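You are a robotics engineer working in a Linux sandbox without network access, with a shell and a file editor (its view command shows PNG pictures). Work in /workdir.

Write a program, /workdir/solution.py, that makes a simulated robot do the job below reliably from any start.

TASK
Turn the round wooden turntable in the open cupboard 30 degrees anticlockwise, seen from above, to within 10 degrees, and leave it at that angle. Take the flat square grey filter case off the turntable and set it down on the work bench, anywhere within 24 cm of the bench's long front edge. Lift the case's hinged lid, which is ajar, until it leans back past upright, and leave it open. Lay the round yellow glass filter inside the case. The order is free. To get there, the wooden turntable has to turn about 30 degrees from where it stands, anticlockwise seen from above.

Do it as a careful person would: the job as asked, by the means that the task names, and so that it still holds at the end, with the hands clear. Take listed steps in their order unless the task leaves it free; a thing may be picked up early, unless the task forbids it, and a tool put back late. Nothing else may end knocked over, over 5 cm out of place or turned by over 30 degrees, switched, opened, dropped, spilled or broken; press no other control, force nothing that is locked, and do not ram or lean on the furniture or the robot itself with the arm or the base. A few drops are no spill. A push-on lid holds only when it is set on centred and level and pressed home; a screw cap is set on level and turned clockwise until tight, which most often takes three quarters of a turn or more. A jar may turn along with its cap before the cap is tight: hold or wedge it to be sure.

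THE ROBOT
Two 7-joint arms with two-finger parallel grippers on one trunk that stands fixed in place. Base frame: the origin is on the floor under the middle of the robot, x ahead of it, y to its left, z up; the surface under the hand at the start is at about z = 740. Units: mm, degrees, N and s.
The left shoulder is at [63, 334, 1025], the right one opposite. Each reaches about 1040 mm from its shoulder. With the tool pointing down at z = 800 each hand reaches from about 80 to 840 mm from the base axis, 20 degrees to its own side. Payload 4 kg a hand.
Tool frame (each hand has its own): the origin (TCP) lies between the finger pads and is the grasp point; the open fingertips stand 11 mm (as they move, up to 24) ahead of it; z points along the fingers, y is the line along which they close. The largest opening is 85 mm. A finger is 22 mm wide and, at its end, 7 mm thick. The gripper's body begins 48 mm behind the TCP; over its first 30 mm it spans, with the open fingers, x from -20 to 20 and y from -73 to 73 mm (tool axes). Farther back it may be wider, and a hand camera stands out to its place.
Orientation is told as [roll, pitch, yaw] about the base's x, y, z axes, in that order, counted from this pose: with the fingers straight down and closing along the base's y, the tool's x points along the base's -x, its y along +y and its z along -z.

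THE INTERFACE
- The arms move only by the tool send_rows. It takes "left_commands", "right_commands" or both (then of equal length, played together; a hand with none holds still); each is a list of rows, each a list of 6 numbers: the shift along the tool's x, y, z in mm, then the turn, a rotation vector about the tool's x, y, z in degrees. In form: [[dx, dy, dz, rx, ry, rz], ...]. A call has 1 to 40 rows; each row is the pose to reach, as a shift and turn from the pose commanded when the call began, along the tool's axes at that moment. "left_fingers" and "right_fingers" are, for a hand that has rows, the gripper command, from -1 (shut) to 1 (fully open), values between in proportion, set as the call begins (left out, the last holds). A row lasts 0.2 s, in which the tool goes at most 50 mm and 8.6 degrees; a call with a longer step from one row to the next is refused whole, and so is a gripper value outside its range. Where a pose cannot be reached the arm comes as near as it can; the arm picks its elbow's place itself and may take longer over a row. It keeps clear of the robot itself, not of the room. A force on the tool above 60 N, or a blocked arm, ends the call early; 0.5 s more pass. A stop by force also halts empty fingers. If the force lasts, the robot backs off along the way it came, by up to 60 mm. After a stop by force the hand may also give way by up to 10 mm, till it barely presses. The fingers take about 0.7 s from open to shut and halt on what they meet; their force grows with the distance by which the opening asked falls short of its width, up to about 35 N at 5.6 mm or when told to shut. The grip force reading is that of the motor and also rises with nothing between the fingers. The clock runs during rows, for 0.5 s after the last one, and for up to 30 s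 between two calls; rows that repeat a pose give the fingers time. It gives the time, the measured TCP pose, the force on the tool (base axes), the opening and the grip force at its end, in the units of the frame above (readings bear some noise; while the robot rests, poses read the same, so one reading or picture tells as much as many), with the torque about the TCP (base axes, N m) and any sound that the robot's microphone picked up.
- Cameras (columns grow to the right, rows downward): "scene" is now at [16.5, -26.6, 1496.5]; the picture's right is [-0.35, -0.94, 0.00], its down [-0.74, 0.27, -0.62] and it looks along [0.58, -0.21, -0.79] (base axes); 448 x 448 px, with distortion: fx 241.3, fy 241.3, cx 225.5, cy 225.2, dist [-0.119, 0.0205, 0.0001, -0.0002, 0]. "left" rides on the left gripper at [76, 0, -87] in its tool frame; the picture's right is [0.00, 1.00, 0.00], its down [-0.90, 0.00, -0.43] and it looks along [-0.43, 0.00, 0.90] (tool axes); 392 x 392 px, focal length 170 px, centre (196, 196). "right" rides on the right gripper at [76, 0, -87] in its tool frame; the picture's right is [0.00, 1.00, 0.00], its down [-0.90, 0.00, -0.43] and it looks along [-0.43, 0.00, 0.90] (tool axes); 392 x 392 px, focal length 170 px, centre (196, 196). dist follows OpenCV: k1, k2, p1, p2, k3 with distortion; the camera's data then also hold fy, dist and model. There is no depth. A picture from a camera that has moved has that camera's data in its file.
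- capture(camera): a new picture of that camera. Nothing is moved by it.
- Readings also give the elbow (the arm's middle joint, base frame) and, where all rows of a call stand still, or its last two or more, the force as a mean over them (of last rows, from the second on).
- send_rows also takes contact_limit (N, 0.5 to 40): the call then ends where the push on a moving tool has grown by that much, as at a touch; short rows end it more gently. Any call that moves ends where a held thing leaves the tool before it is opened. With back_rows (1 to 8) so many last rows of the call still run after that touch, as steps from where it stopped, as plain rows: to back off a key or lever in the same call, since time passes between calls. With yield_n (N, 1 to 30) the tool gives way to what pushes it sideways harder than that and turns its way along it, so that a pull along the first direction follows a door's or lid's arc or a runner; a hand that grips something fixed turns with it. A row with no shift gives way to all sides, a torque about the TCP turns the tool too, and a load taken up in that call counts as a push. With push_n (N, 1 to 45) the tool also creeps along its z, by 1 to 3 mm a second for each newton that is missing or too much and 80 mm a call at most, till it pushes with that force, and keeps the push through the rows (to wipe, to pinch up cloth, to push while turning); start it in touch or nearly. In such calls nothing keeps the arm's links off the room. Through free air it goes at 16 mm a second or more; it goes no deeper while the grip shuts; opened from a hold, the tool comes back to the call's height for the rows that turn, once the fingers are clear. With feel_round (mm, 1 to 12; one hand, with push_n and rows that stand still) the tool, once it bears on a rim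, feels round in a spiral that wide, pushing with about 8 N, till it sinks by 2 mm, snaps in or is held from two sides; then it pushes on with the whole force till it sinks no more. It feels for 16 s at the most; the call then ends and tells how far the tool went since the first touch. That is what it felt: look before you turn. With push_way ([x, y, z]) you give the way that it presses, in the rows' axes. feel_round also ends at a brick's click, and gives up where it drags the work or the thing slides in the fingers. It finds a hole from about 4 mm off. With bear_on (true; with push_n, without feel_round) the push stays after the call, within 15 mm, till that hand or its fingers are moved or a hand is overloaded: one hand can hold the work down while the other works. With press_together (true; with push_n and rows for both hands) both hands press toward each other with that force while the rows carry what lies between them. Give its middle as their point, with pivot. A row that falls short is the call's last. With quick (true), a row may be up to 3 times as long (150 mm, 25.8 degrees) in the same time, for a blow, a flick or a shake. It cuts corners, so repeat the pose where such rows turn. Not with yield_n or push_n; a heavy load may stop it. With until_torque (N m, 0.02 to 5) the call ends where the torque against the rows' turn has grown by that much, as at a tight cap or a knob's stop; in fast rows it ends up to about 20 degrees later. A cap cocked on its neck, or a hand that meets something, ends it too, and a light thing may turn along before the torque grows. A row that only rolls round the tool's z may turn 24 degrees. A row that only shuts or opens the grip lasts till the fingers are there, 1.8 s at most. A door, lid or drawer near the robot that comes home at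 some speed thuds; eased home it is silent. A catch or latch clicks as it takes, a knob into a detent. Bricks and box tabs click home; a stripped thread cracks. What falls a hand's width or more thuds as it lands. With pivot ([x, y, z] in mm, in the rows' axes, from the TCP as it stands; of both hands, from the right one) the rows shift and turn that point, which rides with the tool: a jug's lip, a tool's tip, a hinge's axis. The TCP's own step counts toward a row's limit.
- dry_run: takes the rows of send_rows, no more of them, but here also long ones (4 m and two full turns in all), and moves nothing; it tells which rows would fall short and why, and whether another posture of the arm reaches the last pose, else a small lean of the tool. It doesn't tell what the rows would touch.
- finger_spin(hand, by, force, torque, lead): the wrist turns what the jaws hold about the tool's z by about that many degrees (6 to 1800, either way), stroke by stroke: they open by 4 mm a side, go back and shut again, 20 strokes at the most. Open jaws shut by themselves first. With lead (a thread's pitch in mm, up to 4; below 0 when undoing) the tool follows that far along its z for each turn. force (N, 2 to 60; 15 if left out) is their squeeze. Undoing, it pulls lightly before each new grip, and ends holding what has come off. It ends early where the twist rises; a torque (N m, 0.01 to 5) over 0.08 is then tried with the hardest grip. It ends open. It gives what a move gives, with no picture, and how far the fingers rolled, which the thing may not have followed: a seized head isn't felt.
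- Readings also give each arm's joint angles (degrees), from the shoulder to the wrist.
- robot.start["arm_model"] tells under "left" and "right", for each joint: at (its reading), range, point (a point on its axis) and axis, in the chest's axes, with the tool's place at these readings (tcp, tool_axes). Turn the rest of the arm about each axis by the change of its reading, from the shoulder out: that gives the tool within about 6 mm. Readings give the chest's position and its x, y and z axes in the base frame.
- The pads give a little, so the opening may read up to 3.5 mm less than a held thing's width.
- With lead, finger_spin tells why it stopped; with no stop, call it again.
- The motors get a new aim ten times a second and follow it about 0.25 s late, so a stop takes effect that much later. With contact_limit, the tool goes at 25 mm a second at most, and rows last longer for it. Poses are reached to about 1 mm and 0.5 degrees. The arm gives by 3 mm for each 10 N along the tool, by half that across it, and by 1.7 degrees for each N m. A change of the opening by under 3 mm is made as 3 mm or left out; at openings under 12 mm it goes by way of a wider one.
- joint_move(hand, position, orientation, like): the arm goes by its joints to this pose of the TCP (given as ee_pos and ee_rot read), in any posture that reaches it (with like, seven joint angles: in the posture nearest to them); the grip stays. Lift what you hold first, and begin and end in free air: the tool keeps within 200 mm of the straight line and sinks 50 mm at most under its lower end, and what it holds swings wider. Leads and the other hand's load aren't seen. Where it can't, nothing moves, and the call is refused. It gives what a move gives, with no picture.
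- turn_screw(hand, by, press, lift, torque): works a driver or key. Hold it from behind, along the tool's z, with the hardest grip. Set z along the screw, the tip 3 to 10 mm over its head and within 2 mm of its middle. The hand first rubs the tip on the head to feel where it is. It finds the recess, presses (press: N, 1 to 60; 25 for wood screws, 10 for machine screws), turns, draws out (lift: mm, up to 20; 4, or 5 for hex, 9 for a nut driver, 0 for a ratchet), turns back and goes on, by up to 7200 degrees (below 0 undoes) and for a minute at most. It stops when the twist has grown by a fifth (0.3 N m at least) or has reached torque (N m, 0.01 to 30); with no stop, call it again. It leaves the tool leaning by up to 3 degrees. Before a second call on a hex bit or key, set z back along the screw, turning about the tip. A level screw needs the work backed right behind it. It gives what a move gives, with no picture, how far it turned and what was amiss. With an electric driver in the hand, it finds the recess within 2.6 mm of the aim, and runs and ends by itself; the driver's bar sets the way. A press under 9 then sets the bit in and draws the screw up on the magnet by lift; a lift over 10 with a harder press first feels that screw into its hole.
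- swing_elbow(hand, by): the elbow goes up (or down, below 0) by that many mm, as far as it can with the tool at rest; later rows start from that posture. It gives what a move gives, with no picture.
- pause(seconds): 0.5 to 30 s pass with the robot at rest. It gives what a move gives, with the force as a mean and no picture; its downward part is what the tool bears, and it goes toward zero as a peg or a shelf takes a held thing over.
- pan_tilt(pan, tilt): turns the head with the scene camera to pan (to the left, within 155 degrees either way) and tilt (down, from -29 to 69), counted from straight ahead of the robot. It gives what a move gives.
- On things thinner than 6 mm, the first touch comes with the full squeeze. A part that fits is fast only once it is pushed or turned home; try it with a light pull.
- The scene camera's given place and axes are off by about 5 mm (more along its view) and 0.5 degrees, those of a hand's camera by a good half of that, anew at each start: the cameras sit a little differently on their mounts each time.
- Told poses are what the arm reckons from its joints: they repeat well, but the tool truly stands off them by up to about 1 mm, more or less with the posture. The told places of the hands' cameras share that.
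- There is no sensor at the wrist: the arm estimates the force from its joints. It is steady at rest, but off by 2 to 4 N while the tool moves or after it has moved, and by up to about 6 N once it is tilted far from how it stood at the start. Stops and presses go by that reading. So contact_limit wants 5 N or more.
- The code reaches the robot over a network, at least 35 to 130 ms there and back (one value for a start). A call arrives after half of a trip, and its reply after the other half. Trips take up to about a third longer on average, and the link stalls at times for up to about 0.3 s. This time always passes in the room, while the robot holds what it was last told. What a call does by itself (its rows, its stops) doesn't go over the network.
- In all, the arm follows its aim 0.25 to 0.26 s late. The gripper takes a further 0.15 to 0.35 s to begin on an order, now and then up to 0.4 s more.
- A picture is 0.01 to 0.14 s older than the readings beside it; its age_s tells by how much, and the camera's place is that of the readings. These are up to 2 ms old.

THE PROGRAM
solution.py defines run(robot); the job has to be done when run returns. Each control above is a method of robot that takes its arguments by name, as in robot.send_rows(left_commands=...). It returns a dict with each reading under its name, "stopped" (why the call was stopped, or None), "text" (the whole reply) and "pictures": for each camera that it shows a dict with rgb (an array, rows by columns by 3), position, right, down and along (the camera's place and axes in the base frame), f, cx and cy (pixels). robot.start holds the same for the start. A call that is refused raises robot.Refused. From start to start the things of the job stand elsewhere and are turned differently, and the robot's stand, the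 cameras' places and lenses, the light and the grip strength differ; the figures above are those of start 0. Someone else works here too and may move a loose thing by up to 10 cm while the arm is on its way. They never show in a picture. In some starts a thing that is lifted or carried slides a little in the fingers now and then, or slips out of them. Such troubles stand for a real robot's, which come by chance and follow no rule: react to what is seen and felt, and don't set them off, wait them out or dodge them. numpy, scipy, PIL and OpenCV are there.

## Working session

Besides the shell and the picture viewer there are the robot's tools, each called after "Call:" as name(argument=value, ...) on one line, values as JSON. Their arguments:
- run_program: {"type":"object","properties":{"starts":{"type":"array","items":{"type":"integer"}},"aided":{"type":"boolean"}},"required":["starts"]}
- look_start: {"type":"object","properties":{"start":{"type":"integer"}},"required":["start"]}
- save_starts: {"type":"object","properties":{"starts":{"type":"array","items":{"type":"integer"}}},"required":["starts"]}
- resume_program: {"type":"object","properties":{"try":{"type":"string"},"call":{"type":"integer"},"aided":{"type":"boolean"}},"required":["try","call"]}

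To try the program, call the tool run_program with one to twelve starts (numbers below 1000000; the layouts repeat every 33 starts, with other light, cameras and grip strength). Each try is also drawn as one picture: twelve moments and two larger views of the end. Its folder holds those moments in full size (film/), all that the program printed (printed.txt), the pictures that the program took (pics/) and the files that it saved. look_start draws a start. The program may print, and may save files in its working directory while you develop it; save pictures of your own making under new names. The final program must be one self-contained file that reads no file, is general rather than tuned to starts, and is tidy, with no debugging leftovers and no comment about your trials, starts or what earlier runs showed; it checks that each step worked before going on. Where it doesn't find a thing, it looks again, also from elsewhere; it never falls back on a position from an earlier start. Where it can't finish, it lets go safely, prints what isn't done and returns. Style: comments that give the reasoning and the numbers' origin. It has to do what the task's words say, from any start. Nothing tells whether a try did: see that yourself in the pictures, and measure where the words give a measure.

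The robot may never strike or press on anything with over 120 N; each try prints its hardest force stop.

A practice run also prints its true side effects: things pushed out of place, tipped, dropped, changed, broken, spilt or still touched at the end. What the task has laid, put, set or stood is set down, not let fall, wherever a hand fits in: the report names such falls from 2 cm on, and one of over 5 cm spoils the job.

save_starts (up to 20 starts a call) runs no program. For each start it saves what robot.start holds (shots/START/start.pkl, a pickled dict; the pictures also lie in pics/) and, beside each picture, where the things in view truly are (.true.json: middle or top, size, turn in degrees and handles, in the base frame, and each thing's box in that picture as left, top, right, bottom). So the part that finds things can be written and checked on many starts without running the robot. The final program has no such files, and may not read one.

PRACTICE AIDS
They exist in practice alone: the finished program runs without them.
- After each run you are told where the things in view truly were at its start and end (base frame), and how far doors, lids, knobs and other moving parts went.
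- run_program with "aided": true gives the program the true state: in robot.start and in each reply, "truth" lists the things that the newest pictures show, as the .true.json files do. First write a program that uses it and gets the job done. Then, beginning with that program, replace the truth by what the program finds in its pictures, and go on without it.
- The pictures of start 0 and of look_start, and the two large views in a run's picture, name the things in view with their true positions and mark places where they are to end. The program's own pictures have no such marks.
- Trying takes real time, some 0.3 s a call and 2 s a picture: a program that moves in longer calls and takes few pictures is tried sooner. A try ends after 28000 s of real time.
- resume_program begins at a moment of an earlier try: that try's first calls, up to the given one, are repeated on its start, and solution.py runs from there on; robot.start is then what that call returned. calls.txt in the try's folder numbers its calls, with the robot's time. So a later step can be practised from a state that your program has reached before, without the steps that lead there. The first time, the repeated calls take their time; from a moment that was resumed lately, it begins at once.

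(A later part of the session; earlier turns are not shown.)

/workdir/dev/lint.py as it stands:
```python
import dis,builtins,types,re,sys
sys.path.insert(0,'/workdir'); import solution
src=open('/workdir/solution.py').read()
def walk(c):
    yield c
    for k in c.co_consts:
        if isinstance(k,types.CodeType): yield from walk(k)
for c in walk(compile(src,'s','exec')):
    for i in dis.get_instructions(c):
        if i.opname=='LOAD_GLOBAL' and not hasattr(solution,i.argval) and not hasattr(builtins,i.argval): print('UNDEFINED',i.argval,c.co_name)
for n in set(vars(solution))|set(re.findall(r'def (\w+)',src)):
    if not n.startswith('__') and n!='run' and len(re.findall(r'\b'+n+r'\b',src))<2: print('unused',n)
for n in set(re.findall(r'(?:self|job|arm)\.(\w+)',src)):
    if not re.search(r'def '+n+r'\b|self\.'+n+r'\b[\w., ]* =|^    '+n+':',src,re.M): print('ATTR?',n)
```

```bash
cd /workdir && ls && ls dev dev/src runs | head -120 && cat dev/build.sh && cat dev/lg.sh dev/sum.sh
```

```text
dev
pics
runs
shots
solution.py
start0
tab.py
v
dev:
build.sh
cam.py
common.py
e1.py
e2.py
e3.py
e4.py
e5.py
ed.py
kin.py
last.sh
lg.sh
lib0.py
lint.py
mimic.py
mont.py
mounts.pkl
scan.py
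src
src_018
src_020
sum.sh
t1.py
t10.py
t11.py
t12.py
t13.py
t14.py
t2.py
t3.py
t4.py
t5.py
t6.py
t7.py
t8.py
t9.py
t_ba.py
t_ba2.py
t_plan.py
t_plan2.py
t_plan3.py
t_plan4.py
t_plan5.py
u1.py
u2.py
u3.py
u4.py
u5.py
u6.py
u7.py
u8.py

dev/src:
10_geometry.py
20_vision.py
30_things.py
35_bench.py
40_room.py
50_arm.py
60_ways.py
70_job.py
x_collect.py
x_dbg.py
x_log.py
x_shut.py

runs:
003_start0
004_start0
005_start0
006_start0
007_start1
007_start2
007_start23
008_start10
008_start11
008_start12
008_start3
008_start4
008_start5
008_start6
008_start7
008_start8
008_start9
009_start0
009_start16
010_start1
010_start16
011_start14
011_start15
011_start16
011_start20
011_start23
011_start31
011_start32
011_start9
012_start0
013_start0
013_start16
014_start16
014_start31
014_start4
015_start14
015_start16
015_start23
015_start9
016_start16
016_start23
017_start33
017_start35
017_start40
017_start47
017_start48
017_start50
017_start53
017_start55
017_start58
017_start65
018_start40
#!/bin/bash
cd /workdir; cat dev/src/[0-9]*.py > solution.py; [ "$1" = dbg ] && cat dev/src/x_dbg.py >> solution.py; python dev/lint.py && wc -l solution.py
#!/bin/bash
# lg.sh run pattern before after
grep -m${5:-1} -B${3:-5} -A${4:-5} -- "$2" /workdir/runs/$1/log.txt | sed 's/ q\[[^]]*\] *$//; s/stopped in row \([0-9]*\) (right hand): the force on the tool changed.*tool got/TOUCH\1/; s/view_from\///; s/\/hand_view//; s/\.0\([],]\)/\1/g; s/  */ /g; s/ None / /' | cut -c1-190
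#!/bin/bash
for r in /workdir/runs/$1_*; do echo "$(basename $r): JM $(grep -c ' JM ' $r/log.txt) refused $(grep -c REFUSED $r/log.txt) far $(grep -c FAR $r/log.txt) cpu $(grep -o '^  \[[0-9]\+\]' $r/log.txt | tail -1) maxdt $(grep -o 'dt [0-9.]*' $r/log.txt | cut -c4- | sort -n | tail -1)"; done
```

```bash
cd /workdir && dev/lg.sh 023_start1 'left the tool' 10 8; echo ------; dev/lg.sh 023_start23 'left the tool' 10 8
```

```text
PIC 4 take_case/confirm_case [[960, -240, 973], 29.5] [[842, -185, 990], -105, 0] [24.6] [[300, 59, 743], 0]
 [11] confirm_case Case([ 843.8 -185.2 983. ] f164.8 l24.8) 
 [11] feel t70.0 [ 761.7 -209.3 1030.7] gap 14.0 F[-0.5, -1.2, -0.9]
PIC 5 take_case/confirm_case [[960, -240, 973], 29.5] [[842, -185, 990], -105, 0] [24.6] [[300, 59, 743], 0]
 [12] confirm_case Case([ 844.2 -185. 983. ] f165.0 l24.8) 
 [12] feel t72.8 [ 798.8 -219.8 1009.1] gap 14.0 F[-1.4, 0, 0.3]
PIC 6 take_case/confirm_case [[960, -240, 973], 29.5] [[842, -185, 990], -105, 0] [24.6] [[300, 59, 743], 0]
 [12] confirm_case Case([ 844.1 -184.5 983. ] f164.7 l24.9) 
 [12] feel t74.3 [ 798.6 -219.5 1009.4] gap 2.8 F[-1.3, 0, 0.5]
 [12] feel t75.7 [ 798.3 -220. 1024.1] gap 2.8 F[-1, -1.2, -3.2]
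 [12] feel stopped in row 1 (right hand): the held thing left the tool; the commanded pose is now the measured one t84.9 [ 367.3 -232. 796.5] gap 0.0 F[1.9, -0.2, 0.4]
 [12] feel t86.0 [ 367.2 -232. 796.6] gap 14.0 F[1.9, -0.2, 0.3]
 [12] feel t87.6 [ 360.2 -166.2 833.3] gap 14.0 F[-0.1, -1.8, -0.3]
setting the case on the bench: stopped in row 1 (right hand): the held thing left the tool; the commanded pose is now the measured one
 [12] plan Plan([ 428. -364.5 829.4] z[-0.1 0.6 -0.8] q[-47. 46. -24. 104. -19. 57. 136.] sp45) 
 [12] feel t89.5 [ 360.3 -166.7 833. ] gap 84.7 F[0, -1.7, -0.1]
 [] JM [ 458. -169. 985.] like [ 42. 38. -22. 100. -119. -94. -11.] off [ 1. -0. 1. 0. -0. 1. 0.] dt 2.1 
 [] JM [ 643. -162. 941.] like [ 17. 35. -24. 106. -89. -50. 27.] off [ 1. -0. 1. -0. -0. 0. 0.] dt 2.9 
 [] JM [ 648. -178. 915.] like [ -8. 32. -26. 111. -60. -6. 66.] off [ 1. -0. 2. -0. 2. 1. -2.] dt 3.0 
------
PIC 10 take_case/confirm_case [[910, -190, 973], 29.4] [[287, -101, 747], -64, 0] [24.1] [[221, 22, 743], 0]
 [79] confirm_case Case([ 288.1 -100.8 740. ] f-154.1 l24.6) 
 [79] feel t189.8 [ 279.7 -187.2 787.9] gap 14.1 F[-4, 0.5, 0.8]
PIC 11 take_case/confirm_case [[910, -190, 973], 29.4] [[287, -101, 747], -64, 0] [24.1] [[221, 22, 743], 0]
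 [79] confirm_case Case([ 288. -100.3 740. ] f-154.7 l23.9) 
 [79] feel t192.7 [ 261. -151.1 765.9] gap 14.1 F[-2, 0.3, 0.7]
PIC 12 take_case/confirm_case [[910, -190, 973], 29.4] [[287, -99, 747], -65, 0] [24] [[221, 22, 743], 0]
 [79] confirm_case Case([287.4 -97.9 740. ] f-155.1 l23.6) 
 [79] feel t194.3 [ 261.2 -151.4 766. ] gap 3.0 F[-1.8, 0.2, 0.9]
 [79] feel t195.4 [ 261.3 -151.2 781.4] gap 2.7 F[-3.5, 0.2, -0.3]
 [79] feel stopped in row 29 (right hand): the held thing left the tool; the commanded pose is now the measured one t201.7 [ 284.5 -551.6 791. ] gap 0.0 F[-2, 1.9, 2.5]
 [79] feel t202.8 [ 284.6 -551.7 791.2] gap 14.1 F[-1.9, 1.9, 2.5]
 [79] feel t204.4 [ 267.5 -614.8 787.6] gap 14.1 F[-1.2, 3.6, 0.6]
opening the lid: stopped in row 29 (right hand): the held thing left the tool; the commanded pose is now the measured one
 [80] plan Plan([ 277.8 -615.1 829.4] z[ 0.4 0.5 -0.8] q[-93. 47. -24. 103. -16. 60. 138.] sp45) 
 [80] feel t206.3 [ 267.6 -614.5 787.6] gap 85.1 F[-1.3, 3.6, 0.7]
 [] JM [ 278. -615. 829.] like [-93. 47. -24. 103. -16. 60. 138.] off [-0. 0. -1. -0. 1. -0. -1.] dt 2.1 
 [80] travel t208.4 [ 278. -615.3 829.4] gap 85.1 F[-1.4, 1.9, 1.8]
PIC 13 fetch_case/find_case [[910, -190, 973], 29.4] [[340, -492, 747], -95, 0] [29.1] [[221, 22, 743], 0]
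```

```bash
cd /workdir && cat dev/src/50_arm.py
```

```text
# ---------------------------------------------------------------------------------------
# The arm
# ---------------------------------------------------------------------------------------

class Kinematics:
    """An arm's joints from robot.start["arm_model"]; works on many postures at once."""

    def __init__(self, start, side):
        model = start["arm_model"][side]
        chest = Pose(np.array(start["chest position"]), np.array(start["chest axes"]).T)
        self.zero = np.array(model["at"])
        self.low, self.high = np.array(model["range"]).T
        self.points = chest.place(model["point"])
        self.axes = unit(model["axis"]) @ chest.R.T
        self.tool = chest @ Pose(np.array(model["tcp"]), np.array(model["tool_axes"]).T)

    def forward(self, q):
        """TCP places, tool axes, joint places and joint axes for postures q."""
        R, shift = np.tile(np.eye(3), (len(q), 1, 1)), np.zeros((len(q), 3))
        joints, axes = [], []
        for point, axis, angle in zip(self.points, self.axes, (q - self.zero).T):
            joints.append(R @ point + shift)
            axes.append(R @ axis)
            R = R @ spin(angle[:, None] * axis)
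            shift = joints[-1] - R @ point
        return R @ self.tool.p + shift, R @ self.tool.R, np.stack(joints, 1), np.stack(axes, 1)

    def toward(self, q, pose, rounds):
        """Move postures to a pose with the least joint motion, as the arm does in rows.

        Also gives what is left of the miss (mm; 1 mrad counts as 1 mm) and the Jacobian's
        least singular value, which is small where the joints would have to whip round.
        """
        for _ in range(rounds):
            p, R, joints, axes = self.forward(q)
            miss = np.c_[(pose.p - p) / 1000, np.radians(spin_vector(pose.R @ R.transpose(0, 2, 1)))]
            Jt = np.concatenate([np.cross(axes, (p[:, None] - joints) / 1000), axes], axis=2)
            JJt = Jt.transpose(0, 2, 1) @ Jt
            step = np.degrees(Jt @ np.linalg.solve(JJt + 1e-5 * np.eye(6), miss[..., None]))[..., 0]
            step /= np.maximum(1, np.abs(step).max(axis=1, keepdims=True) / 25)
            q = np.clip(q + step, self.low, self.high)
        return q, 1000 * norm(miss), np.sqrt(np.abs(np.linalg.eigvalsh(JJt)[:, 0]))


def finger_balls(gap):
    """Balls (x, y, z, radius in the tool's frame) that cover the two fingers."""
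    return np.array([[0, side * (gap / 2 + out), tip_lead(gap) - back, radius]
                     for side in (-1, 1) for out, back, radius in ((3, 11, 13), (10, 42, 17))])


# The rest of the hand: knuckles, palm, motor box, camera, the wrist's sensor bar, wrist.
HAND_BALLS = np.array([[0, 46, -62, 25], [0, -46, -62, 25], [0, 0, -85, 38], [-38, 0, -101, 24],
                       [79, 0, -100, 24], [55, 22, -152, 27], [55, -22, -152, 27]]
                      + [[0, 0, z, 47] for z in (-140, -185, -230, -275, -320)], float)
LINK_RADIUS = 52.0
NO_LOAD = np.zeros((0, 4))


@dataclass
class Plan:
    """A way for the tool, the posture and opening to begin it with, and the room to spare."""
    way: list
    posture: np.ndarray
    gap: float
    spare: float


class Arm:
    """One arm: readings, plans that keep clear of the room, and moves."""

    def __init__(self, robot, side, room):
        self.robot, self.side, self.room = robot, side, room
        self.kinematics = Kinematics(robot.start, side)
        self.reading = robot.start
        self.random = np.random.default_rng(0)

    @property
    def pose(self):
        turn = Rotation.from_euler("xyz", self.reading[self.side + "_ee_rot"], degrees=True)
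        return Pose(np.array(self.reading[self.side + "_ee_pos"], float), turn.as_matrix() @ TOOL_DOWN)

    @property
    def posture(self):
        return np.array(self.reading[self.side + "_joint angles"], float)

    @property
    def gap(self):
        return self.reading[self.side + "_finger_gap"]

    def solids(self):
        """This arm as an obstacle for the other one."""
        p, _, joints, _ = self.kinematics.forward(self.posture[None])
        chain = [*joints[0, [0, 1, 3, 5]], p[0]]
        return [rod(a, b, 90) for a, b in zip(chain, chain[1:])]

    # ----- planning

    def clearance(self, q, gap, touching=(), load=NO_LOAD):
        """Least distance of arm, hand and load from the room; fingers may be at `touching`."""
        p, R, joints, _ = self.kinematics.forward(q)

        def distance(balls, names=None):
            centres = balls[:, :3] @ R.transpose(0, 2, 1) + p[:, None]
            return (self.room.distance(centres, names) - balls[:, 3]).min(axis=1)

        shoulder, elbow, wrist = joints[:, 1], joints[:, 3], joints[:, 5]
        links = np.stack([shoulder + s * (elbow - shoulder) for s in (0.6, 0.8, 1.0)]
                         + [elbow + s * (wrist - elbow) for s in (0.2, 0.4, 0.6, 0.8)], axis=1)
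        return np.min([self.room.distance(links).min(axis=1) - LINK_RADIUS,
                       distance(HAND_BALLS),
                       distance(np.r_[finger_balls(gap), load], set(self.room) - set(touching))],
                      axis=0)

    def forecast(self, q, way, gap, touching, load):
        """Those of some postures from which rows can follow a way, with their room and comfort."""
        kin, first = self.kinematics, q
        spare, comfort = np.full(len(q), 1e3), np.zeros(len(q))
        poses = [way[0]] + subdivided(way, 25, 8)
        for pose in poses:
            if not len(q):
                break
            q, miss, agility = kin.toward(q, pose, 3)
            # The real joints stray a few degrees from this forecast, hence the 6 degrees.
            to_stop = np.minimum(q - kin.low, kin.high - q).min(axis=1) - 6
            freedom = np.minimum(2 * to_stop, 600 * (agility - 0.04))
            spare = np.min([spare, self.clearance(q, gap, touching, load), freedom], axis=0)
            # With the wrist straight, small turns of the tool swing the whole arm.
            comfort += np.minimum(np.minimum(freedom, 1.5 * np.abs(q[:, 5])), 60) / len(poses)
            keep = (miss < 3) & (spare > 0)
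            q, first, spare, comfort = q[keep], first[keep], spare[keep], comfort[keep]
        return first, spare, comfort

    def can_follow(self, way, touching, load):
        """Whether rows can follow a way from the present posture."""
        return len(self.forecast(self.posture[None], [self.pose, *way], self.gap, touching, load)[0]) > 0

    def try_way(self, way, gap, touching, load):
        """The plan with the best posture for a way; None if there is none."""
        kin = self.kinematics
        q = np.r_[self.posture + self.random.normal(0, 25, (60, 7)) * np.linspace(0, 1, 60)[:, None],
                  self.random.uniform(0.8 * kin.low, 0.8 * kin.high, (180, 7))]
        q = kin.toward(q, way[0], 25)[0]
        # The shoulder bent the other way gives the same shapes of the arm, after a long swing.
        q, spare, comfort = self.forecast(q[q[:, 1] > 0], way, gap, touching, load)
        if not len(q):
            return None
        # Room counts most; then a high elbow and a short trip from the present posture.
        elbow = kin.forward(q)[2][:, 3, 2]
        best = np.argmax(np.minimum(spare, 30) + 0.3 * comfort + 0.03 * elbow - 0.06 * norm(q - self.posture))
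        return Plan(way, q[best], gap, float(spare[best]))

    def plan(self, ways, gap, touching=(), load=NO_LOAD, enough=15.0):
        """The first of some ways that has enough room, else the roomiest; None if none will do."""
        best = None
        for way in ways:
            plan = self.try_way(way, gap, touching, load)
            if plan and (best is None or plan.spare > best.spare):
                best = plan
                if best.spare >= enough:
                    break
        return best

    def route(self, goal, straight):
        """Postures that lead to the goal posture through free air, by a detour if need be."""
        kin, here = self.kinematics, self.posture
        ends = np.array([here, goal])
        (end_places, end_axes, _, _), end_room = kin.forward(ends), self.clearance(ends, self.gap)
        share = np.linspace(0, 1, 16)[:, None]
        for spread in straight * [0, 6] + [12, 20, 20, 30, 30, 30, 45, 45, 45, 45, 70, 70]:
            count = 120 if spread else 1
            vias = here + np.sort(self.random.random((count, 2, 1)), axis=1) * (goal - here)
            vias += self.random.normal(0, spread, (count, 1, 7)) + self.random.normal(0, spread / 2, vias.shape)
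            stops = np.concatenate([np.tile(here, (count, 1, 1)), np.clip(vias, kin.low + 6, kin.high - 6),
                                    np.tile(goal, (count, 1, 1))], axis=1)
            q = (stops[:, :-1, None] + share * np.diff(stops, axis=1)[:, :, None]).reshape(-1, 7)
            p, R, _, _ = kin.forward(q)
            # 30 mm of room is wanted, less only near an end that has less itself.
            wanted = np.minimum((end_room - 4 + 0.15 * norm(p[:, None] - end_places)).min(axis=1), 30)
            # joint_move may refuse a leg that tips the fingers upward.
            downward = R[:, 2, 2] < max(end_axes[0, 2, 2], 0) + 0.08
            free = (downward & (self.clearance(q, self.gap) >= wanted)).reshape(count, -1).all(axis=1)
            if free.any():
                # The shortest for the tool, which also should tip as little as it can.
                track = np.c_[p, 300 * R[:, 2]].reshape(count, -1, 6)
                length = np.where(free, norm(np.diff(track, axis=1)).sum(axis=1), np.inf)
                return list(stops[length.argmin(), 1:]) if spread else [goal]
        raise NoRoom

    # ----- moving

    def travel(self, plan):
        """Go through free air to the beginning of a plan, with the plan's opening."""
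        if plan is None:
            raise NoRoom
        if abs(self.gap - plan.gap) > 1.5:
            self.grip(plan.gap)
        for straight in (True, False, False, False):    # after a leg that failed, go another way
            stops, postures = self.route(plan.posture, straight), []
            for a, b in zip([self.posture] + stops, stops):
                # Legs of 50 degrees keep the real way close to the one that was checked.
                postures += list(np.linspace(a, b, int(np.abs(b - a).max() / 50) + 2)[1:])
            places, axes, _, _ = self.kinematics.forward(np.array(postures))
            if all(map(self.joint_move, [*map(Pose, places[:-1], axes), plan.way[0]], postures)):
                return
        raise NoRoom

    def joint_move(self, pose, like):
        """One leg by the joints; False if it is refused or ends in quite another posture."""
        turn = pose.R @ TOOL_DOWN
        yaw = azimuth_of(turn[:, 0])
        rest = spin(-yaw * UP) @ turn   # taken apart by hand, so that a level tool is no special case
        angles = [*np.degrees([np.arctan2(-rest[1, 2], rest[1, 1]), np.arctan2(-rest[2, 0], rest[0, 0])]), yaw]
        try:
            self.reading = self.robot.joint_move(hand=self.side, position=pose.p.tolist(),
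                                                 orientation=[float(a) for a in angles], like=like.tolist())
        except self.robot.Refused:
            return False
        if self.reading["stopped"]:
            raise Trouble(self.reading["stopped"])
        return np.abs(self.posture - like).max() < 25

    def feel(self, way, step=25.0, turn_step=6.0, gap=None, **options):
        """Follow a way in rows; gives the reason if the arm stopped on it, else None."""
        poses = subdivided([self.pose, *way], step, turn_step)
        if gap is not None:
            options[self.side + "_fingers"] = float(min(2 * gap / FULL_GAP - 1, 1))
        for first in range(0, len(poses), 40):
            steps = [self.pose.inverse() @ pose for pose in poses[first:first + 40]]
            options[self.side + "_commands"] = [np.r_[s.p, spin_vector(s.R)].tolist() for s in steps]
            self.reading = self.robot.send_rows(**options)
            if self.reading["stopped"]:
                return self.reading["stopped"]
        return None

    def follow(self, way, **options):
        """Follow a way to its end, or raise Trouble."""
        stopped = self.feel(way, **options)
        if stopped or norm(self.pose.p - way[-1].p) > 8:
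            raise Trouble(stopped or "the arm fell short of its aim")

    def grip(self, gap):
        self.feel([self.pose], gap=gap)

    def holds(self, width):
        """Whether the shut fingers have a thing of this width between them; the pads give 3.5 mm."""
        return max(width - 4, 1) < self.gap < width + 4

    def expect_grip(self, width, what):
        if not self.holds(width):
            raise Trouble(f"the opening reads {self.gap} mm, which is not {what}")

    def lower(self, pose):
        """Let a load down to a pose by feel; gives how far above it the load came to rest."""
        for _ in range(3):      # the first touch may be that of a drooping edge
            self.feel([pose.shifted(-5 * UP)], step=4, contact_limit=5)
            if self.pose.p[2] - pose.p[2] < 3 or self.gap < 1:
                break
        return self.pose.p[2] - pose.p[2]

    def withdraw(self, gap, distance, ceiling=np.inf):
        """Let go and back out along the fingers, which is how they came in."""
        self.grip(gap)
        self.feel([self.pose.backed(distance * k / 5, ceiling) for k in range(1, 6)])
```

```bash
cd /workdir && cat dev/src/60_ways.py
```

```text
# ---------------------------------------------------------------------------------------
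# Ways for the tool, the most natural first
# ---------------------------------------------------------------------------------------

APPROACH = 75.0         # fingers come in and go out along their length from this far back
CASE_NEAR = 45.0        # from here the fingertips have 15 mm to go to the tray
RIM_GAP = 45.0          # 12 mm of play above and below the turntable
WALL_GAP = 14.0         # the inner finger has to pass between the tray's wall and the lid's tab
LID_GAP = 24.0          # the lower finger has to pass between the lid and the tray
TRAY_GAP = 70.0         # frees the filter and, set corner to corner, stays off the tray's walls
FILTER_GRIP = tip_lead(2 * FILTER_RADIUS) + 2   # TCP height for fingertips 2 mm over the bench
FILTER_LOAD = np.array([[x, 0, FILTER_GRIP - 16, 20] for x in (-20, 20)])   # as in finger_balls
CARRY_HEIGHTS = (30.0, 170.0)   # a load goes just over the tray's wall, or else over everything


def rim_ways(top, angle):
    """Pinch the rim where it overhangs the shelf, with a level hand, and go round with it."""
    for middle, skew, roll in itertools.product((190, 200, 180, 210, 170, 220, 160), (0, 15), (-90, 90)):
        rim = top + (TABLE_RADIUS - 2) * heading(middle - angle / 2) - TABLE_THICK / 2 * UP
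        pinch = pointing(rim, skew - angle / 2, 0, roll)
        swing = arc(pinch, UP, top, angle)
        yield [pinch.backed(APPROACH), pinch, *swing, swing[-1].backed(APPROACH)]


def case_ways(case, way_out):
    """Pinch a wall of the tray under the ajar lid, since the case is wider than the hand opens.

    The fingers slope in over a corner: just steeply enough for the wrist to stay off the
    bench, 4 mm clear of the crossing wall, until their tips are 1.5 mm over the tray's floor.
    """
    dip, over = 29.0, 4.0
    depth = (TRAY_HIGH + over * np.cos(np.radians(dip)) - WALL - 1.5) / np.sin(np.radians(dip))
    for azimuth, wall in ((180, Y), (180, -Y), (90, X), (-90, X)):
        corner = wall * (TRAY_HALF - WALL / 2) - heading(azimuth) * (TRAY_HALF - WALL) + TRAY_HIGH * UP
        pinch = case.pose @ pointing(corner, azimuth, dip)
        pinch = pinch.shifted(pinch.R @ [PAD_HALF + over, 0, depth - tip_lead(0)])
        near, lifted = pinch.backed(CASE_NEAR), pinch.shifted(15 * UP)
        before = near.backed(45, ceiling=near.p[2])     # level, or the camera meets the cupboard's top
        yield [before.shifted(way_out / 2), before, near, pinch, lifted, lifted.shifted(way_out)]


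def case_load(case, tool):
    """Balls, as in finger_balls, over the corners of the held tray and of its lid."""
    corners = [frame.place([x, y, z]) for y in (-30, 30)
               for frame, x, z in ((case.pose, -30, 7), (case.pose, 30, 7), (case.lid_pose, 80, 0))]
    return np.c_[tool.local(np.array(corners)), np.full(len(corners), 25)]


def carry_ways(start, goal, grasp):
    """Carry the case level, and low as early as there is room: a slip is then a short fall.

    Where the hand has to swing past straight ahead, it does so early, before the elbow folds up.
    """
    turn, down = spin_vector(goal.R @ start.R.T), goal @ grasp
    for high, share, aside, early in itertools.product((30, 70, 170), (0.05, 0.35), (0, -90), (0, 0.5)):
        place = np.r_[(start.p + share * (goal.p - start.p) + aside * Y)[:2], BENCH_Z + high]
        vias = [Pose(place, spin(part * turn) @ start.R) for part in (share, share + early)]
        track = subdivided([start, *vias, goal.shifted(high * UP), goal.shifted(25 * UP)], 75, 24)
        yield [*(pose @ grasp for pose in track), down, down.backed(APPROACH)]


def prise_ways(case):
    """Get one fingertip under the tab of a lid that is too low to be pinched, and raise it.

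    Under a shut lid the tab is 14 mm up and the fingertip is 7 mm thick, so the tip comes in
    level, 8 mm under the lid; a dip of 33 degrees keeps the open hand's knuckle off the bench.
    """
    for skew, side in itertools.product((0, 45, -45, 90, -90), (1, -1)):
        hand = case.pose @ pointing([0, 0, 0], 180 + skew, 33, 90 * side)
        # From the TCP to that corner of the lower fingertip which is nearest to the tray.
        corner = hand.R @ [side * np.sign(skew) * PAD_HALF, side * FULL_GAP / 2, tip_lead(FULL_GAP)]
        lids = [replace(case, lid=lid).lid_pose for lid in np.linspace(case.lid, LID_AJAR + 8, 4)]
        swing = [Pose(lid.place([LID_LONG, 5 * np.sign(skew), -8]) - corner, hand.R) for lid in lids]
        near = swing[0].backed(25, ceiling=swing[0].p[2])
        yield [near.backed(50), near, *swing, swing[-1].backed(APPROACH, ceiling=swing[-1].p[2])]


def lid_ways(case):
    """Pinch the lid's free edge beside the tab and swing it about the hinge."""
    lid = case.lid_pose
    for skew, side, roll in itertools.product((0, 25, 45), (1, -1), (-90, 90)):
        pinch = lid @ pointing([LID_LONG - 12, 31 * side, 0], 180 + skew * side, 0, roll * side).backed(12)
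        swing = arc(pinch, -lid.R[:, 1], lid.p, LID_GOAL - case.lid)
        yield [pinch.backed(APPROACH), pinch, *swing[::2], swing[-1].backed(APPROACH)]


def tray_ways(case, high):
    """Bring the filter in over a front corner of the tray, at some height over the bench.

    The fingers stand toward the tray's corners, where there is room to open them, and the
    camera leads, so that it sees the whole tray past the filter before the last stretch.
    """
    for azimuth in (case.facing + 135, case.facing - 135):
        over = pointing(case.pose.p + (FILTER_GRIP + high) * UP, azimuth, 90)
        yield [over.shifted(-75 * heading(azimuth)), over, over.backed(WALL - high), over.backed(100)]


def filter_ways(place, case):
    """Take the filter from above by its rim, in a posture that also leads into the tray."""
    for high, twist in itertools.product(CARRY_HEIGHTS, (0, 45, -45, 90, -90)):
        for way in tray_ways(case, high):
            take = Pose(place + FILTER_GRIP * UP, spin(twist * UP) @ way[0].R)
            yield [take.backed(100), take, take.backed(high), *way]


def look_ways(place, azimuth):
    """Look down on a place on the bench, past the fingers, at a slant that shows a lid's angle."""
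    for (dip, back), turn in itertools.product(((50, 120), (75, 200)), (35, -35, 70, -70, 0, 125, -125, 180)):
        aim = pointing(place + 20 * UP, azimuth + turn, dip)
        yield [aim.shifted(aim.R @ [-35, 0, -back])]
```

```bash
cd /workdir && cat dev/src/70_job.py
```

```text
# ---------------------------------------------------------------------------------------
# The job
# ---------------------------------------------------------------------------------------

# Least scores that count as "found", each about midway between true and false fits.
PADS_FIT, TABLE_FIT, GRAIN_FIT, FILTER_FIT = 1.0, 0.7, 8.0, 0.5
CASE_FIT, CASE_SEARCH_FIT = 0.52, 0.62      # a wide search turns up better false fits
ATTEMPTS = 5


class Job:
    """The steps of the task, and what has been seen so far.

    Each step begins and ends with a look, so that it can simply be run again after Trouble.
    """

    def __init__(self, robot):
        self.robot = robot
        self.room = Room(bench=[lambda points: points[..., 2] - BENCH_Z],
                         robot=[drum(np.array([0, 0, 1600]), 70, 900),          # the head's post
                                drum(np.array([60, -330, 1080]), 70, 400)])     # the right shoulder
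        self.arm, self.idle_arm = Arm(robot, "right", self.room), Arm(robot, "left", self.room)
        self.mount = self.edge = self.top = self.case = self.filter = None
        self.first_grain, self.turned = None, 0.0

    # ----- looking

    def note_table(self, top):
        self.top = top
        self.room.update(turntable=[drum(top, TABLE_RADIUS, 33)], cupboard=cupboard_solids(upright(top, 0)))

    def note_case(self, case):
        self.case = case
        self.room["case"] = case_solids(case)

    def note_filter(self, place):
        self.filter = place
        self.room["filter"] = [drum(place + FILTER_THICK * UP, FILTER_RADIUS, FILTER_THICK)]

    @property
    def case_in_cupboard(self):
        return self.case is None or self.case.pose.p[2] > BENCH_Z + TABLE_OVER_BENCH / 2

    def hand_view(self):
        return View(self.robot.capture(camera="right")["pictures"]["right"], self.arm.pose @ self.mount)

    def head_views(self):
        for pan, tilt in ((-10, 50), (-35, 45), (20, 55)):
            self.robot.pan_tilt(pan=pan, tilt=tilt)
            yield View(self.robot.capture(camera="scene")["pictures"]["scene"])

    def view_from(self, ways):
        """Go to the first of some viewpoints that the arm can take, and look."""
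        if not any(norm(way[0].p - self.arm.pose.p) < 8 for way in ways):
            self.arm.travel(self.arm.plan(ways, FULL_GAP, enough=25))
        return self.hand_view()

    def bench_places(self):
        """Places that, with 180 mm round each, cover the bench in the right arm's reach."""
        return list(grid(self.edge + np.array([130, 380]), [-300, -50, 200], BENCH_Z).reshape(-1, 3))

    def survey(self):
        """Swing both arms out of the head's view and take stock of the room."""
        start = self.robot.start
        views = [View(start["pictures"][side]) for side in ("left", "right")]
        mounts = [camera_mount(views[1], Arm(self.robot, "right", self.room).pose)]
        for arm, azimuth in ((self.idle_arm, 50), (self.arm, -15)):
            shoulder = arm.kinematics.points[0]
            arm.follow(arc(arm.pose, UP, shoulder, azimuth - azimuth_of(arm.pose.p - shoulder)))
        self.room["idle arm"] = self.idle_arm.solids()
        views.append(View(self.robot.capture(camera="right")["pictures"]["right"]))
        self.mount, fit = max(mounts + [camera_mount(views[2], self.arm.pose)], key=itemgetter(1))
        if fit < PADS_FIT:
            raise Trouble("the hand's camera does not show the finger pads")
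        edges = [edge for edge in map(find_bench_edge, views) if edge]
        if not edges:
            raise Trouble("the bench's edge is not to be seen")
        self.edge = np.median(edges)
        for view in self.head_views():
            top, fit = find_turntable(view)
            if fit > TABLE_FIT:
                break
        else:
            raise Trouble("the turntable is not to be seen")
        self.note_table(top)
        middle = np.array([self.edge + 200, 0, BENCH_Z])
        place, fit = max((find_filter(view, middle, 350) for view in views), key=itemgetter(1))
        if fit > FILTER_FIT:
            self.note_filter(place)
        # From the edge to the cupboard, and half again as high as the tallest lens.
        self.room["clutter"] = [clutter_solid(views, np.array([self.edge + 15, -650, BENCH_Z + 4]),
                                              np.array([top[0] - 160, 450, BENCH_Z + 150]), place)]

    def look_at_table(self, for_case):
        """See where the turntable stands and how far it has turned; True if the case is on it."""
        measured = False
        for offset, azimuth, dip in (([-250, 20, 90], 0, 30), ([-240, -40, 130], 15, 42)):
            view = self.view_from([[pointing(self.top + offset, azimuth, dip)]])
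            top, fit = fit_turntable(view, self.top, 20)
            if fit < TABLE_FIT:
                continue
            self.note_table(top)
            found = for_case and self.spot_case(view, top, TABLE_RADIUS - 10)
            grain, fit = grain_direction(view, top, self.case if found else None)
            if fit < GRAIN_FIT:
                continue
            if self.first_grain is None:
                self.first_grain = grain
            # The grain repeats every half turn; the hand's own strokes tell which half it is.
            self.turned += wrap(grain - self.first_grain - self.turned, 180)
            measured = True
            if found or not for_case:
                return found
        if not measured:
            raise Trouble("the turntable's rim and grain cannot be made out")
        return False

    def spot_case(self, view, middle, radius):
        """Search a view for the case, standing round about a place; True if it is there."""
        steps = np.arange(-radius, radius, 6.0)
        places = (middle + grid(steps, steps, 0)).reshape(-1, 3)
        places = places[(norm(places - middle) < radius) & (places[:, 0] > self.edge + 25)]
        expected = self.case if self.case and norm(self.case.pose.p - middle) < radius else None
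        for lids in ([self.case.lid if self.case else LID_AJAR], range(5, 130, 20)):
            case, fit = search_case(view, places, lids, expected)
            as_expected = expected and norm(case.pose.p - expected.pose.p) < 10
            if fit > (CASE_FIT if as_expected else CASE_SEARCH_FIT):
                self.note_case(case)
                return True
        return False

    def find_case(self):
        """Look for the case where it should be, from two sides, and then all over."""
        if self.case_in_cupboard and self.look_at_table(for_case=True):
            return
        looks = [(place, 0) for place in self.bench_places()]
        if not self.case_in_cupboard:
            looks[:0] = [(self.case.pose.p, self.case.facing + side) for side in (180, 90)]
        for place, azimuth in looks:
            with suppress(NoRoom):
                if self.spot_case(self.view_from(list(look_ways(place, azimuth))), place, 180):
                    return
        if self.case_in_cupboard or not self.look_at_table(for_case=True):
            raise Trouble("the case is nowhere to be seen")

    def confirm_case(self, within, least_fit=CASE_FIT):
        """A closer look on the way in; gives the case if it still is where it was."""
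        case, fit = fit_case(self.hand_view(), self.case)
        if fit < least_fit or norm(case.pose.p - self.case.pose.p) > within:
            raise Trouble("the case is no longer where it was")
        return case

    def find_filter(self):
        """Look for the filter from the head, and failing that with the hand, place by place."""
        def views():
            yield from self.head_views()
            for place in ([] if self.filter is None else [self.filter]) + self.bench_places():
                with suppress(NoRoom):
                    yield self.view_from(list(look_ways(place, 0)))

        if not any(self.spot_filter(view, np.array([self.edge + 150, -50, BENCH_Z]), 400) for view in views()):
            raise Trouble("the yellow filter is nowhere to be seen")

    def spot_filter(self, view, near, reach):
        place, fit = find_filter(view, near, reach)
        if fit > FILTER_FIT:
            self.note_filter(place)
        return fit > FILTER_FIT

    # ----- the turntable

    def turn_table(self, goal):
        """Turn the turntable stroke by stroke until it stands `goal` degrees from where it began."""
        arm = self.arm
        for _ in range(8):
            rest = goal - self.turned
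            if abs(rest) < TURN_SLACK:
                return
            angle = rest / np.ceil(abs(rest) / 36)      # more would bring the wrist to the doors
            ways = (way for way in rim_ways(self.top, angle)
                    if self.room.distance(way[1].backed(-12).p, ["case"]) > PAD_HALF + 18)
            plan = arm.plan(ways, RIM_GAP, ["turntable", "case"])
            arm.travel(plan)
            try:
                arm.follow([plan.way[1]], step=5, contact_limit=10)
                arm.grip(0)
                arm.expect_grip(TABLE_THICK, "the turntable's rim")
                arm.follow(arc(arm.pose, UP, self.top, angle))
                self.turned += angle
            finally:
                arm.withdraw(RIM_GAP, APPROACH)
            self.look_at_table(for_case=self.case_in_cupboard)
        raise Trouble(f"the turntable stands at {self.turned:.0f} degrees")

    def set_table(self):
        self.look_at_table(for_case=self.case_in_cupboard)
        self.turn_table(TURN_GOAL)

    # ----- the case

    def case_in_strip(self):
        depth = self.case.pose.p[0] - self.edge
        reach = TRAY_HALF * np.abs(self.case.pose.R[0, :2]).sum() + 8     # the edge is known to 8 mm
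        return not self.case_in_cupboard and reach < depth < STRIP_DEPTH - reach

    def plan_taking(self, case):
        # Out of the cupboard: straight back, until the case is well clear of the turntable.
        way_out = (self.top[0] - 250 - case.pose.p[0]) * X if self.case_in_cupboard else 15 * UP
        return self.arm.plan(case_ways(case, way_out), WALL_GAP, ["turntable", "bench"])

    def handy_angle(self):
        """The turntable's angle at which the hand gets at the case: if it can be, the final one."""
        offset, options = self.case.pose.p - self.top, []
        for angle in [TURN_GOAL, self.turned, *sorted(range(-150, 180, 15), key=abs)]:
            pose = self.case.pose.turned((angle - self.turned) * UP, self.top)
            # A case that overhangs the rim stays at the open front, away from the cupboard's walls.
            if norm(offset) > TABLE_RADIUS - 50 and pose.p[0] > self.case.pose.p[0] + 10:
                continue
            plan = self.plan_taking(replace(self.case, pose=pose))
            options.append((plan.spare if plan else 0, angle))
            if plan and plan.spare >= 12:
                break
        return max(options, key=itemgetter(0))[1]

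    def can_reach_into(self, case, spare):
        plan = self.arm.plan(tray_ways(case, CARRY_HEIGHTS[0]), TRAY_GAP, ["bench", "filter"], enough=spare)
        return plan is not None and plan.spare >= spare

    def workable(self, case, spare):
        """Whether the arm can reach into a case that stands so, and open it, with room to spare."""
        if case.lid < LID_ENOUGH:
            plan = self.plan_opening(case)
            if plan is None or plan.spare < spare:
                return False
        return self.can_reach_into(case, spare)

    def goals(self, grasp, load):
        """Free places in the front strip, with facings, at which the rest of the job can be done."""
        # Sideways on, the lid is opened most easily; of the two ways, the one with less turning.
        facings = sorted(range(-180, 180, 15),
                         key=lambda facing: abs(abs(facing) - 90) + 0.3 * abs(wrap(facing - self.case.facing)))
        # The arm is most nimble a little inside its shoulder. Deep in the strip the elbow stays
        # off its stop; 90 mm from the strip's far side even a corner of the case is 20 mm inside.
        for y in sorted(range(-560, 200, 30), key=lambda y: abs(y + 260)):
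            place = np.array([self.edge + STRIP_DEPTH - 90, y, BENCH_Z])
            if (self.room.distance(place[None], ["clutter", "filter", "cupboard"]) < 110
                    or not self.can_reach_into(replace(self.case, pose=upright(place, 180)), 4)):
                continue
            for facing in facings:
                goal = replace(self.case, pose=upright(place, facing))
                down = goal.pose @ grasp
                plan = self.arm.plan([[down, down.backed(APPROACH)]], WALL_GAP, ["bench"], load)
                if plan and plan.spare > 10 and self.workable(goal, 4):
                    yield goal

    def plan_carrying(self, taking, grasp, load):
        """A goal for the case, and a plan that goes on from its taking to there in rows alone."""
        for goal in itertools.islice(self.goals(grasp, load), 20):
            carries = carry_ways(taking[-1] @ grasp.inverse(), goal.pose, grasp)
            plan = self.arm.plan((taking + carry for carry in carries), WALL_GAP, ["turntable", "bench"], load, 10)
            if plan:
                return goal, plan
        raise Trouble("there is no free place for the case")

    def fetch_case(self):
        arm = self.arm
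        self.find_case()
        if self.case.lid < LID_AJAR - 4:
            self.prise_lid()
        with self.room.without("case"):
            if self.case_in_strip() and self.workable(self.case, 0):
                return
            angle = self.handy_angle() if self.case_in_cupboard else self.turned
        self.turn_table(angle)
        with self.room.without("case"):
            taking = self.plan_taking(self.case)
            if taking is None:
                raise NoRoom
            grasp = self.case.pose.inverse() @ taking.way[3]
            load = case_load(self.case, taking.way[3])
            goal, plan = self.plan_carrying(taking.way, grasp, load)
        _, before, _, pinch, lifted, *carry, down, _ = plan.way
        arm.travel(plan)
        try:
            arm.follow([before], step=15)
            self.take_case(grasp)
            self.room.pop("case")
            arm.follow([arm.pose.shifted(lifted.p - pinch.p)], step=5)
            arm.follow(carry, step=20)
            arm.expect_grip(WALL, "the tray's wall")
            arm.lower(down)
            self.note_case(goal)
        finally:
            if "case" not in self.room:
                self.break_off_carry(grasp, load)
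            arm.withdraw(WALL_GAP, APPROACH, ceiling=before.p[2])
        self.find_case()
        if not self.case_in_strip():
            raise Trouble("the case does not stand in the bench's front strip")

    def take_case(self, grasp):
        """Close in with a look before each stretch, and pinch the wall."""
        arm = self.arm
        for within, back in ((10, CASE_NEAR), (4, 0)):
            self.note_case(self.confirm_case(within))
            arm.follow([(self.case.pose @ grasp).backed(back)], step=5, contact_limit=10)
        self.confirm_case(4)
        arm.grip(0)
        arm.expect_grip(WALL, "the tray's wall")

    def break_off_carry(self, grasp, load):
        """Set the case down if it is still held; either way it is to be looked for under the hand."""
        if self.arm.holds(WALL):
            self.put_down((self.arm.pose @ grasp.inverse()).p, load)
        held = self.arm.pose @ grasp.inverse()
        height = self.top[2] if norm((held.p - self.top)[:2]) < TABLE_RADIUS else BENCH_Z
        self.note_case(replace(self.case, pose=upright([*held.p[:2], height], azimuth_of(held.R[:, 0]))))

    def put_down(self, underside, load):
        """Let a load that cannot go where it should down on the nearest free spot of the bench."""
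        arm = self.arm
        spots = grid(self.edge + np.arange(80, 500, 40), np.arange(-560, 300, 40), BENCH_Z).reshape(-1, 3)
        spots = spots[self.room.distance(spots, set(self.room) - {"bench"}) > 90]
        for shift in sorted(spots - underside, key=norm):
            above = arm.pose.shifted(shift * [1, 1, 0])
            if arm.can_follow([above, arm.pose.shifted(shift)], ["bench", "turntable"], load):
                arm.feel([above])
                break
        arm.lower(arm.pose.shifted((BENCH_Z - underside[2]) * UP))

    # ----- the lid

    def prise_lid(self):
        """A fall has knocked the lid down: set it ajar again, so that fingers fit under it."""
        arm = self.arm
        plan = arm.plan(prise_ways(self.case), FULL_GAP, ["bench", "case", "turntable"], enough=8)
        arm.travel(plan)
        self.confirm_case(8, 0.35)
        try:
            arm.follow(plan.way[1:-1], step=5, contact_limit=20)
        finally:
            arm.withdraw(FULL_GAP, APPROACH, ceiling=plan.way[-1].p[2])
        self.note_case(replace(self.case, lid=LID_AJAR + 8))
        self.find_case()
        if self.case.lid < LID_AJAR - 4:
            raise Trouble(f"the lid stays down at {self.case.lid:.0f} degrees")

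    def plan_opening(self, case):
        # Under an ajar lid the lower knuckle is 5 to 15 mm off the bench, by the hand's skew.
        return self.arm.plan(lid_ways(case), LID_GAP, ["case"], enough=8)

    def open_lid(self):
        arm = self.arm
        self.fetch_case()
        if self.case.lid > LID_ENOUGH:
            return
        plan, hinge = self.plan_opening(self.case), self.case.lid_pose
        arm.travel(plan)
        self.confirm_case(15, 0.35)     # only a rough check: from here the lid is seen edge-on
        try:
            arm.follow([plan.way[1]], step=5, contact_limit=10)
            arm.grip(0)
            arm.expect_grip(WALL, "the lid")
            arm.follow(arc(arm.pose, -hinge.R[:, 1], hinge.p, LID_GOAL - self.case.lid))
            self.note_case(replace(self.case, lid=LID_GOAL))
        finally:
            arm.withdraw(LID_GAP, APPROACH)
        self.find_case()
        if self.case.lid < LID_ENOUGH:
            raise Trouble(f"the lid stands at {self.case.lid:.0f} degrees")

    # ----- the filter

    def filter_inside(self):
        """With the case in view: does it stand open in the strip, the filter on the tray's floor?"""
        return (self.case_in_strip() and self.case.lid > LID_ENOUGH
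                and self.spot_filter(self.hand_view(), self.case.pose.p + WALL * UP, TRAY_HALF)
                and np.abs(self.case.pose.local(self.filter)[:2]).max() < TRAY_HALF - FILTER_RADIUS - 1)

    def lay_filter(self):
        arm = self.arm
        self.open_lid()
        if self.filter_inside():
            return
        self.find_filter()
        tips = finger_balls(FULL_GAP)[:, :3]
        ways = (way for way in filter_ways(self.filter, self.case)
                if self.room.distance(way[1].place(tips), ["case"]).min() > PAD_HALF)
        plan = arm.plan(ways, FULL_GAP, ["bench", "case", "filter"], FILTER_LOAD, enough=8)
        arm.travel(plan)
        try:
            self.take_filter(plan.way[1])
            self.place_filter()
        except Trouble:
            if arm.holds(2 * FILTER_RADIUS):
                self.put_down(arm.pose.p - FILTER_GRIP * UP, FILTER_LOAD)
            raise
        finally:
            arm.withdraw(max(arm.gap, TRAY_GAP), 100)
        self.find_case()
        if not self.filter_inside():
            raise Trouble("the case does not stand open in its place with the filter in it")

    def take_filter(self, take):
        """Come down with a look before each stretch, and grip the rim."""
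        arm = self.arm
        for within, back in ((30, 30), (10, 0), (5, 0)):
            if not self.spot_filter(self.hand_view(), self.filter, 130):
                raise Trouble("the filter is not under the hand")
            if norm(self.filter[:2] - arm.pose.p[:2]) > within:
                raise Trouble("the filter is no longer where it was")
            take = Pose(self.filter + FILTER_GRIP * UP, take.R)
            arm.follow([take.backed(back)], step=5, contact_limit=10)
        arm.grip(0)
        arm.expect_grip(2 * FILTER_RADIUS, "the filter")

    def carry_filter(self, heights):
        """Lift the filter and bring it in front of the tray; gives the pose over the tray."""
        arm = self.arm
        for way in itertools.chain(*(tray_ways(self.case, high) for high in heights)):
            lifted = arm.pose.backed(way[0].p[2] - arm.pose.p[2])
            if (arm.can_follow([lifted, *way], ["bench", "case", "filter"], FILTER_LOAD)
                    and all(self.room.distance(pose.p, ["case"]) > FILTER_RADIUS + 5
                            for pose in subdivided([lifted, way[0]], 10, 90))):
                arm.follow([lifted], step=8)
                arm.follow([way[0]], step=20)
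                arm.expect_grip(2 * FILTER_RADIUS, "the filter")
                return way[1]
        raise NoRoom

    def place_filter(self):
        """Carry the filter to the case, see how both lie now, and let it down into the tray."""
        arm = self.arm
        for heights in (CARRY_HEIGHTS, *3 * [CARRY_HEIGHTS[::-1]]):     # from higher up more is in view
            over, expected = self.carry_filter(heights), self.case.pose.p
            view, under = self.hand_view(), arm.pose.p - FILTER_GRIP * UP
            if not self.spot_case(view, expected, 120) or norm(self.case.pose.p - expected) > 10:
                continue
            held, fit = find_filter(view, under, 20)
            slid = held - under if fit > FILTER_FIT else 0
            down = Pose(self.case.pose.p + (WALL + FILTER_GRIP) * UP - slid, over.R)
            arm.follow([down.backed(over.p[2] - down.p[2]), down.backed(25)], step=20)
            if arm.lower(down) < (TRAY_HIGH - WALL) / 2:    # on the floor, not on a wall
                return
            arm.follow([down.backed(25)])
        raise Trouble("the filter cannot be brought into the tray")

    def stand_clear(self):
        above = np.array([self.edge + 130, -250, BENCH_Z + 280])
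        turns = sorted(range(-180, 180, 45), key=lambda turn: -heading(turn) @ self.arm.pose.R[:, 0])
        self.arm.travel(self.arm.plan([[pointing(above, turn, 80)] for turn in turns], FULL_GAP, enough=25))


def attempt(robot, name, step):
    for _ in range(ATTEMPTS):
        try:
            step()
            return True
        except (Trouble, robot.Refused) as trouble:
            print(f"{name}: {trouble}")
    return False


def run(robot):
    job = Job(robot)
    # Each step with the one that has to be done before it.
    steps = [("looking round", job.survey, None),
             ("setting the case on the bench", job.fetch_case, job.survey),
             ("turning the turntable", job.set_table, job.survey),
             ("opening the lid", job.open_lid, job.fetch_case),
             ("laying the filter in the case", job.lay_filter, job.open_lid),
             ("standing clear", job.stand_clear, job.survey)]
    done = [None]
    for name, step, before in steps:
        if before in done and attempt(robot, name, step):
            done.append(step)
    undone = [name for name, step, _ in steps if step not in done]
    print("Not done: " + ", ".join(undone) if undone else
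          f"Done: turntable at {job.turned:.0f} degrees, lid at {job.case.lid:.0f} degrees.")
```

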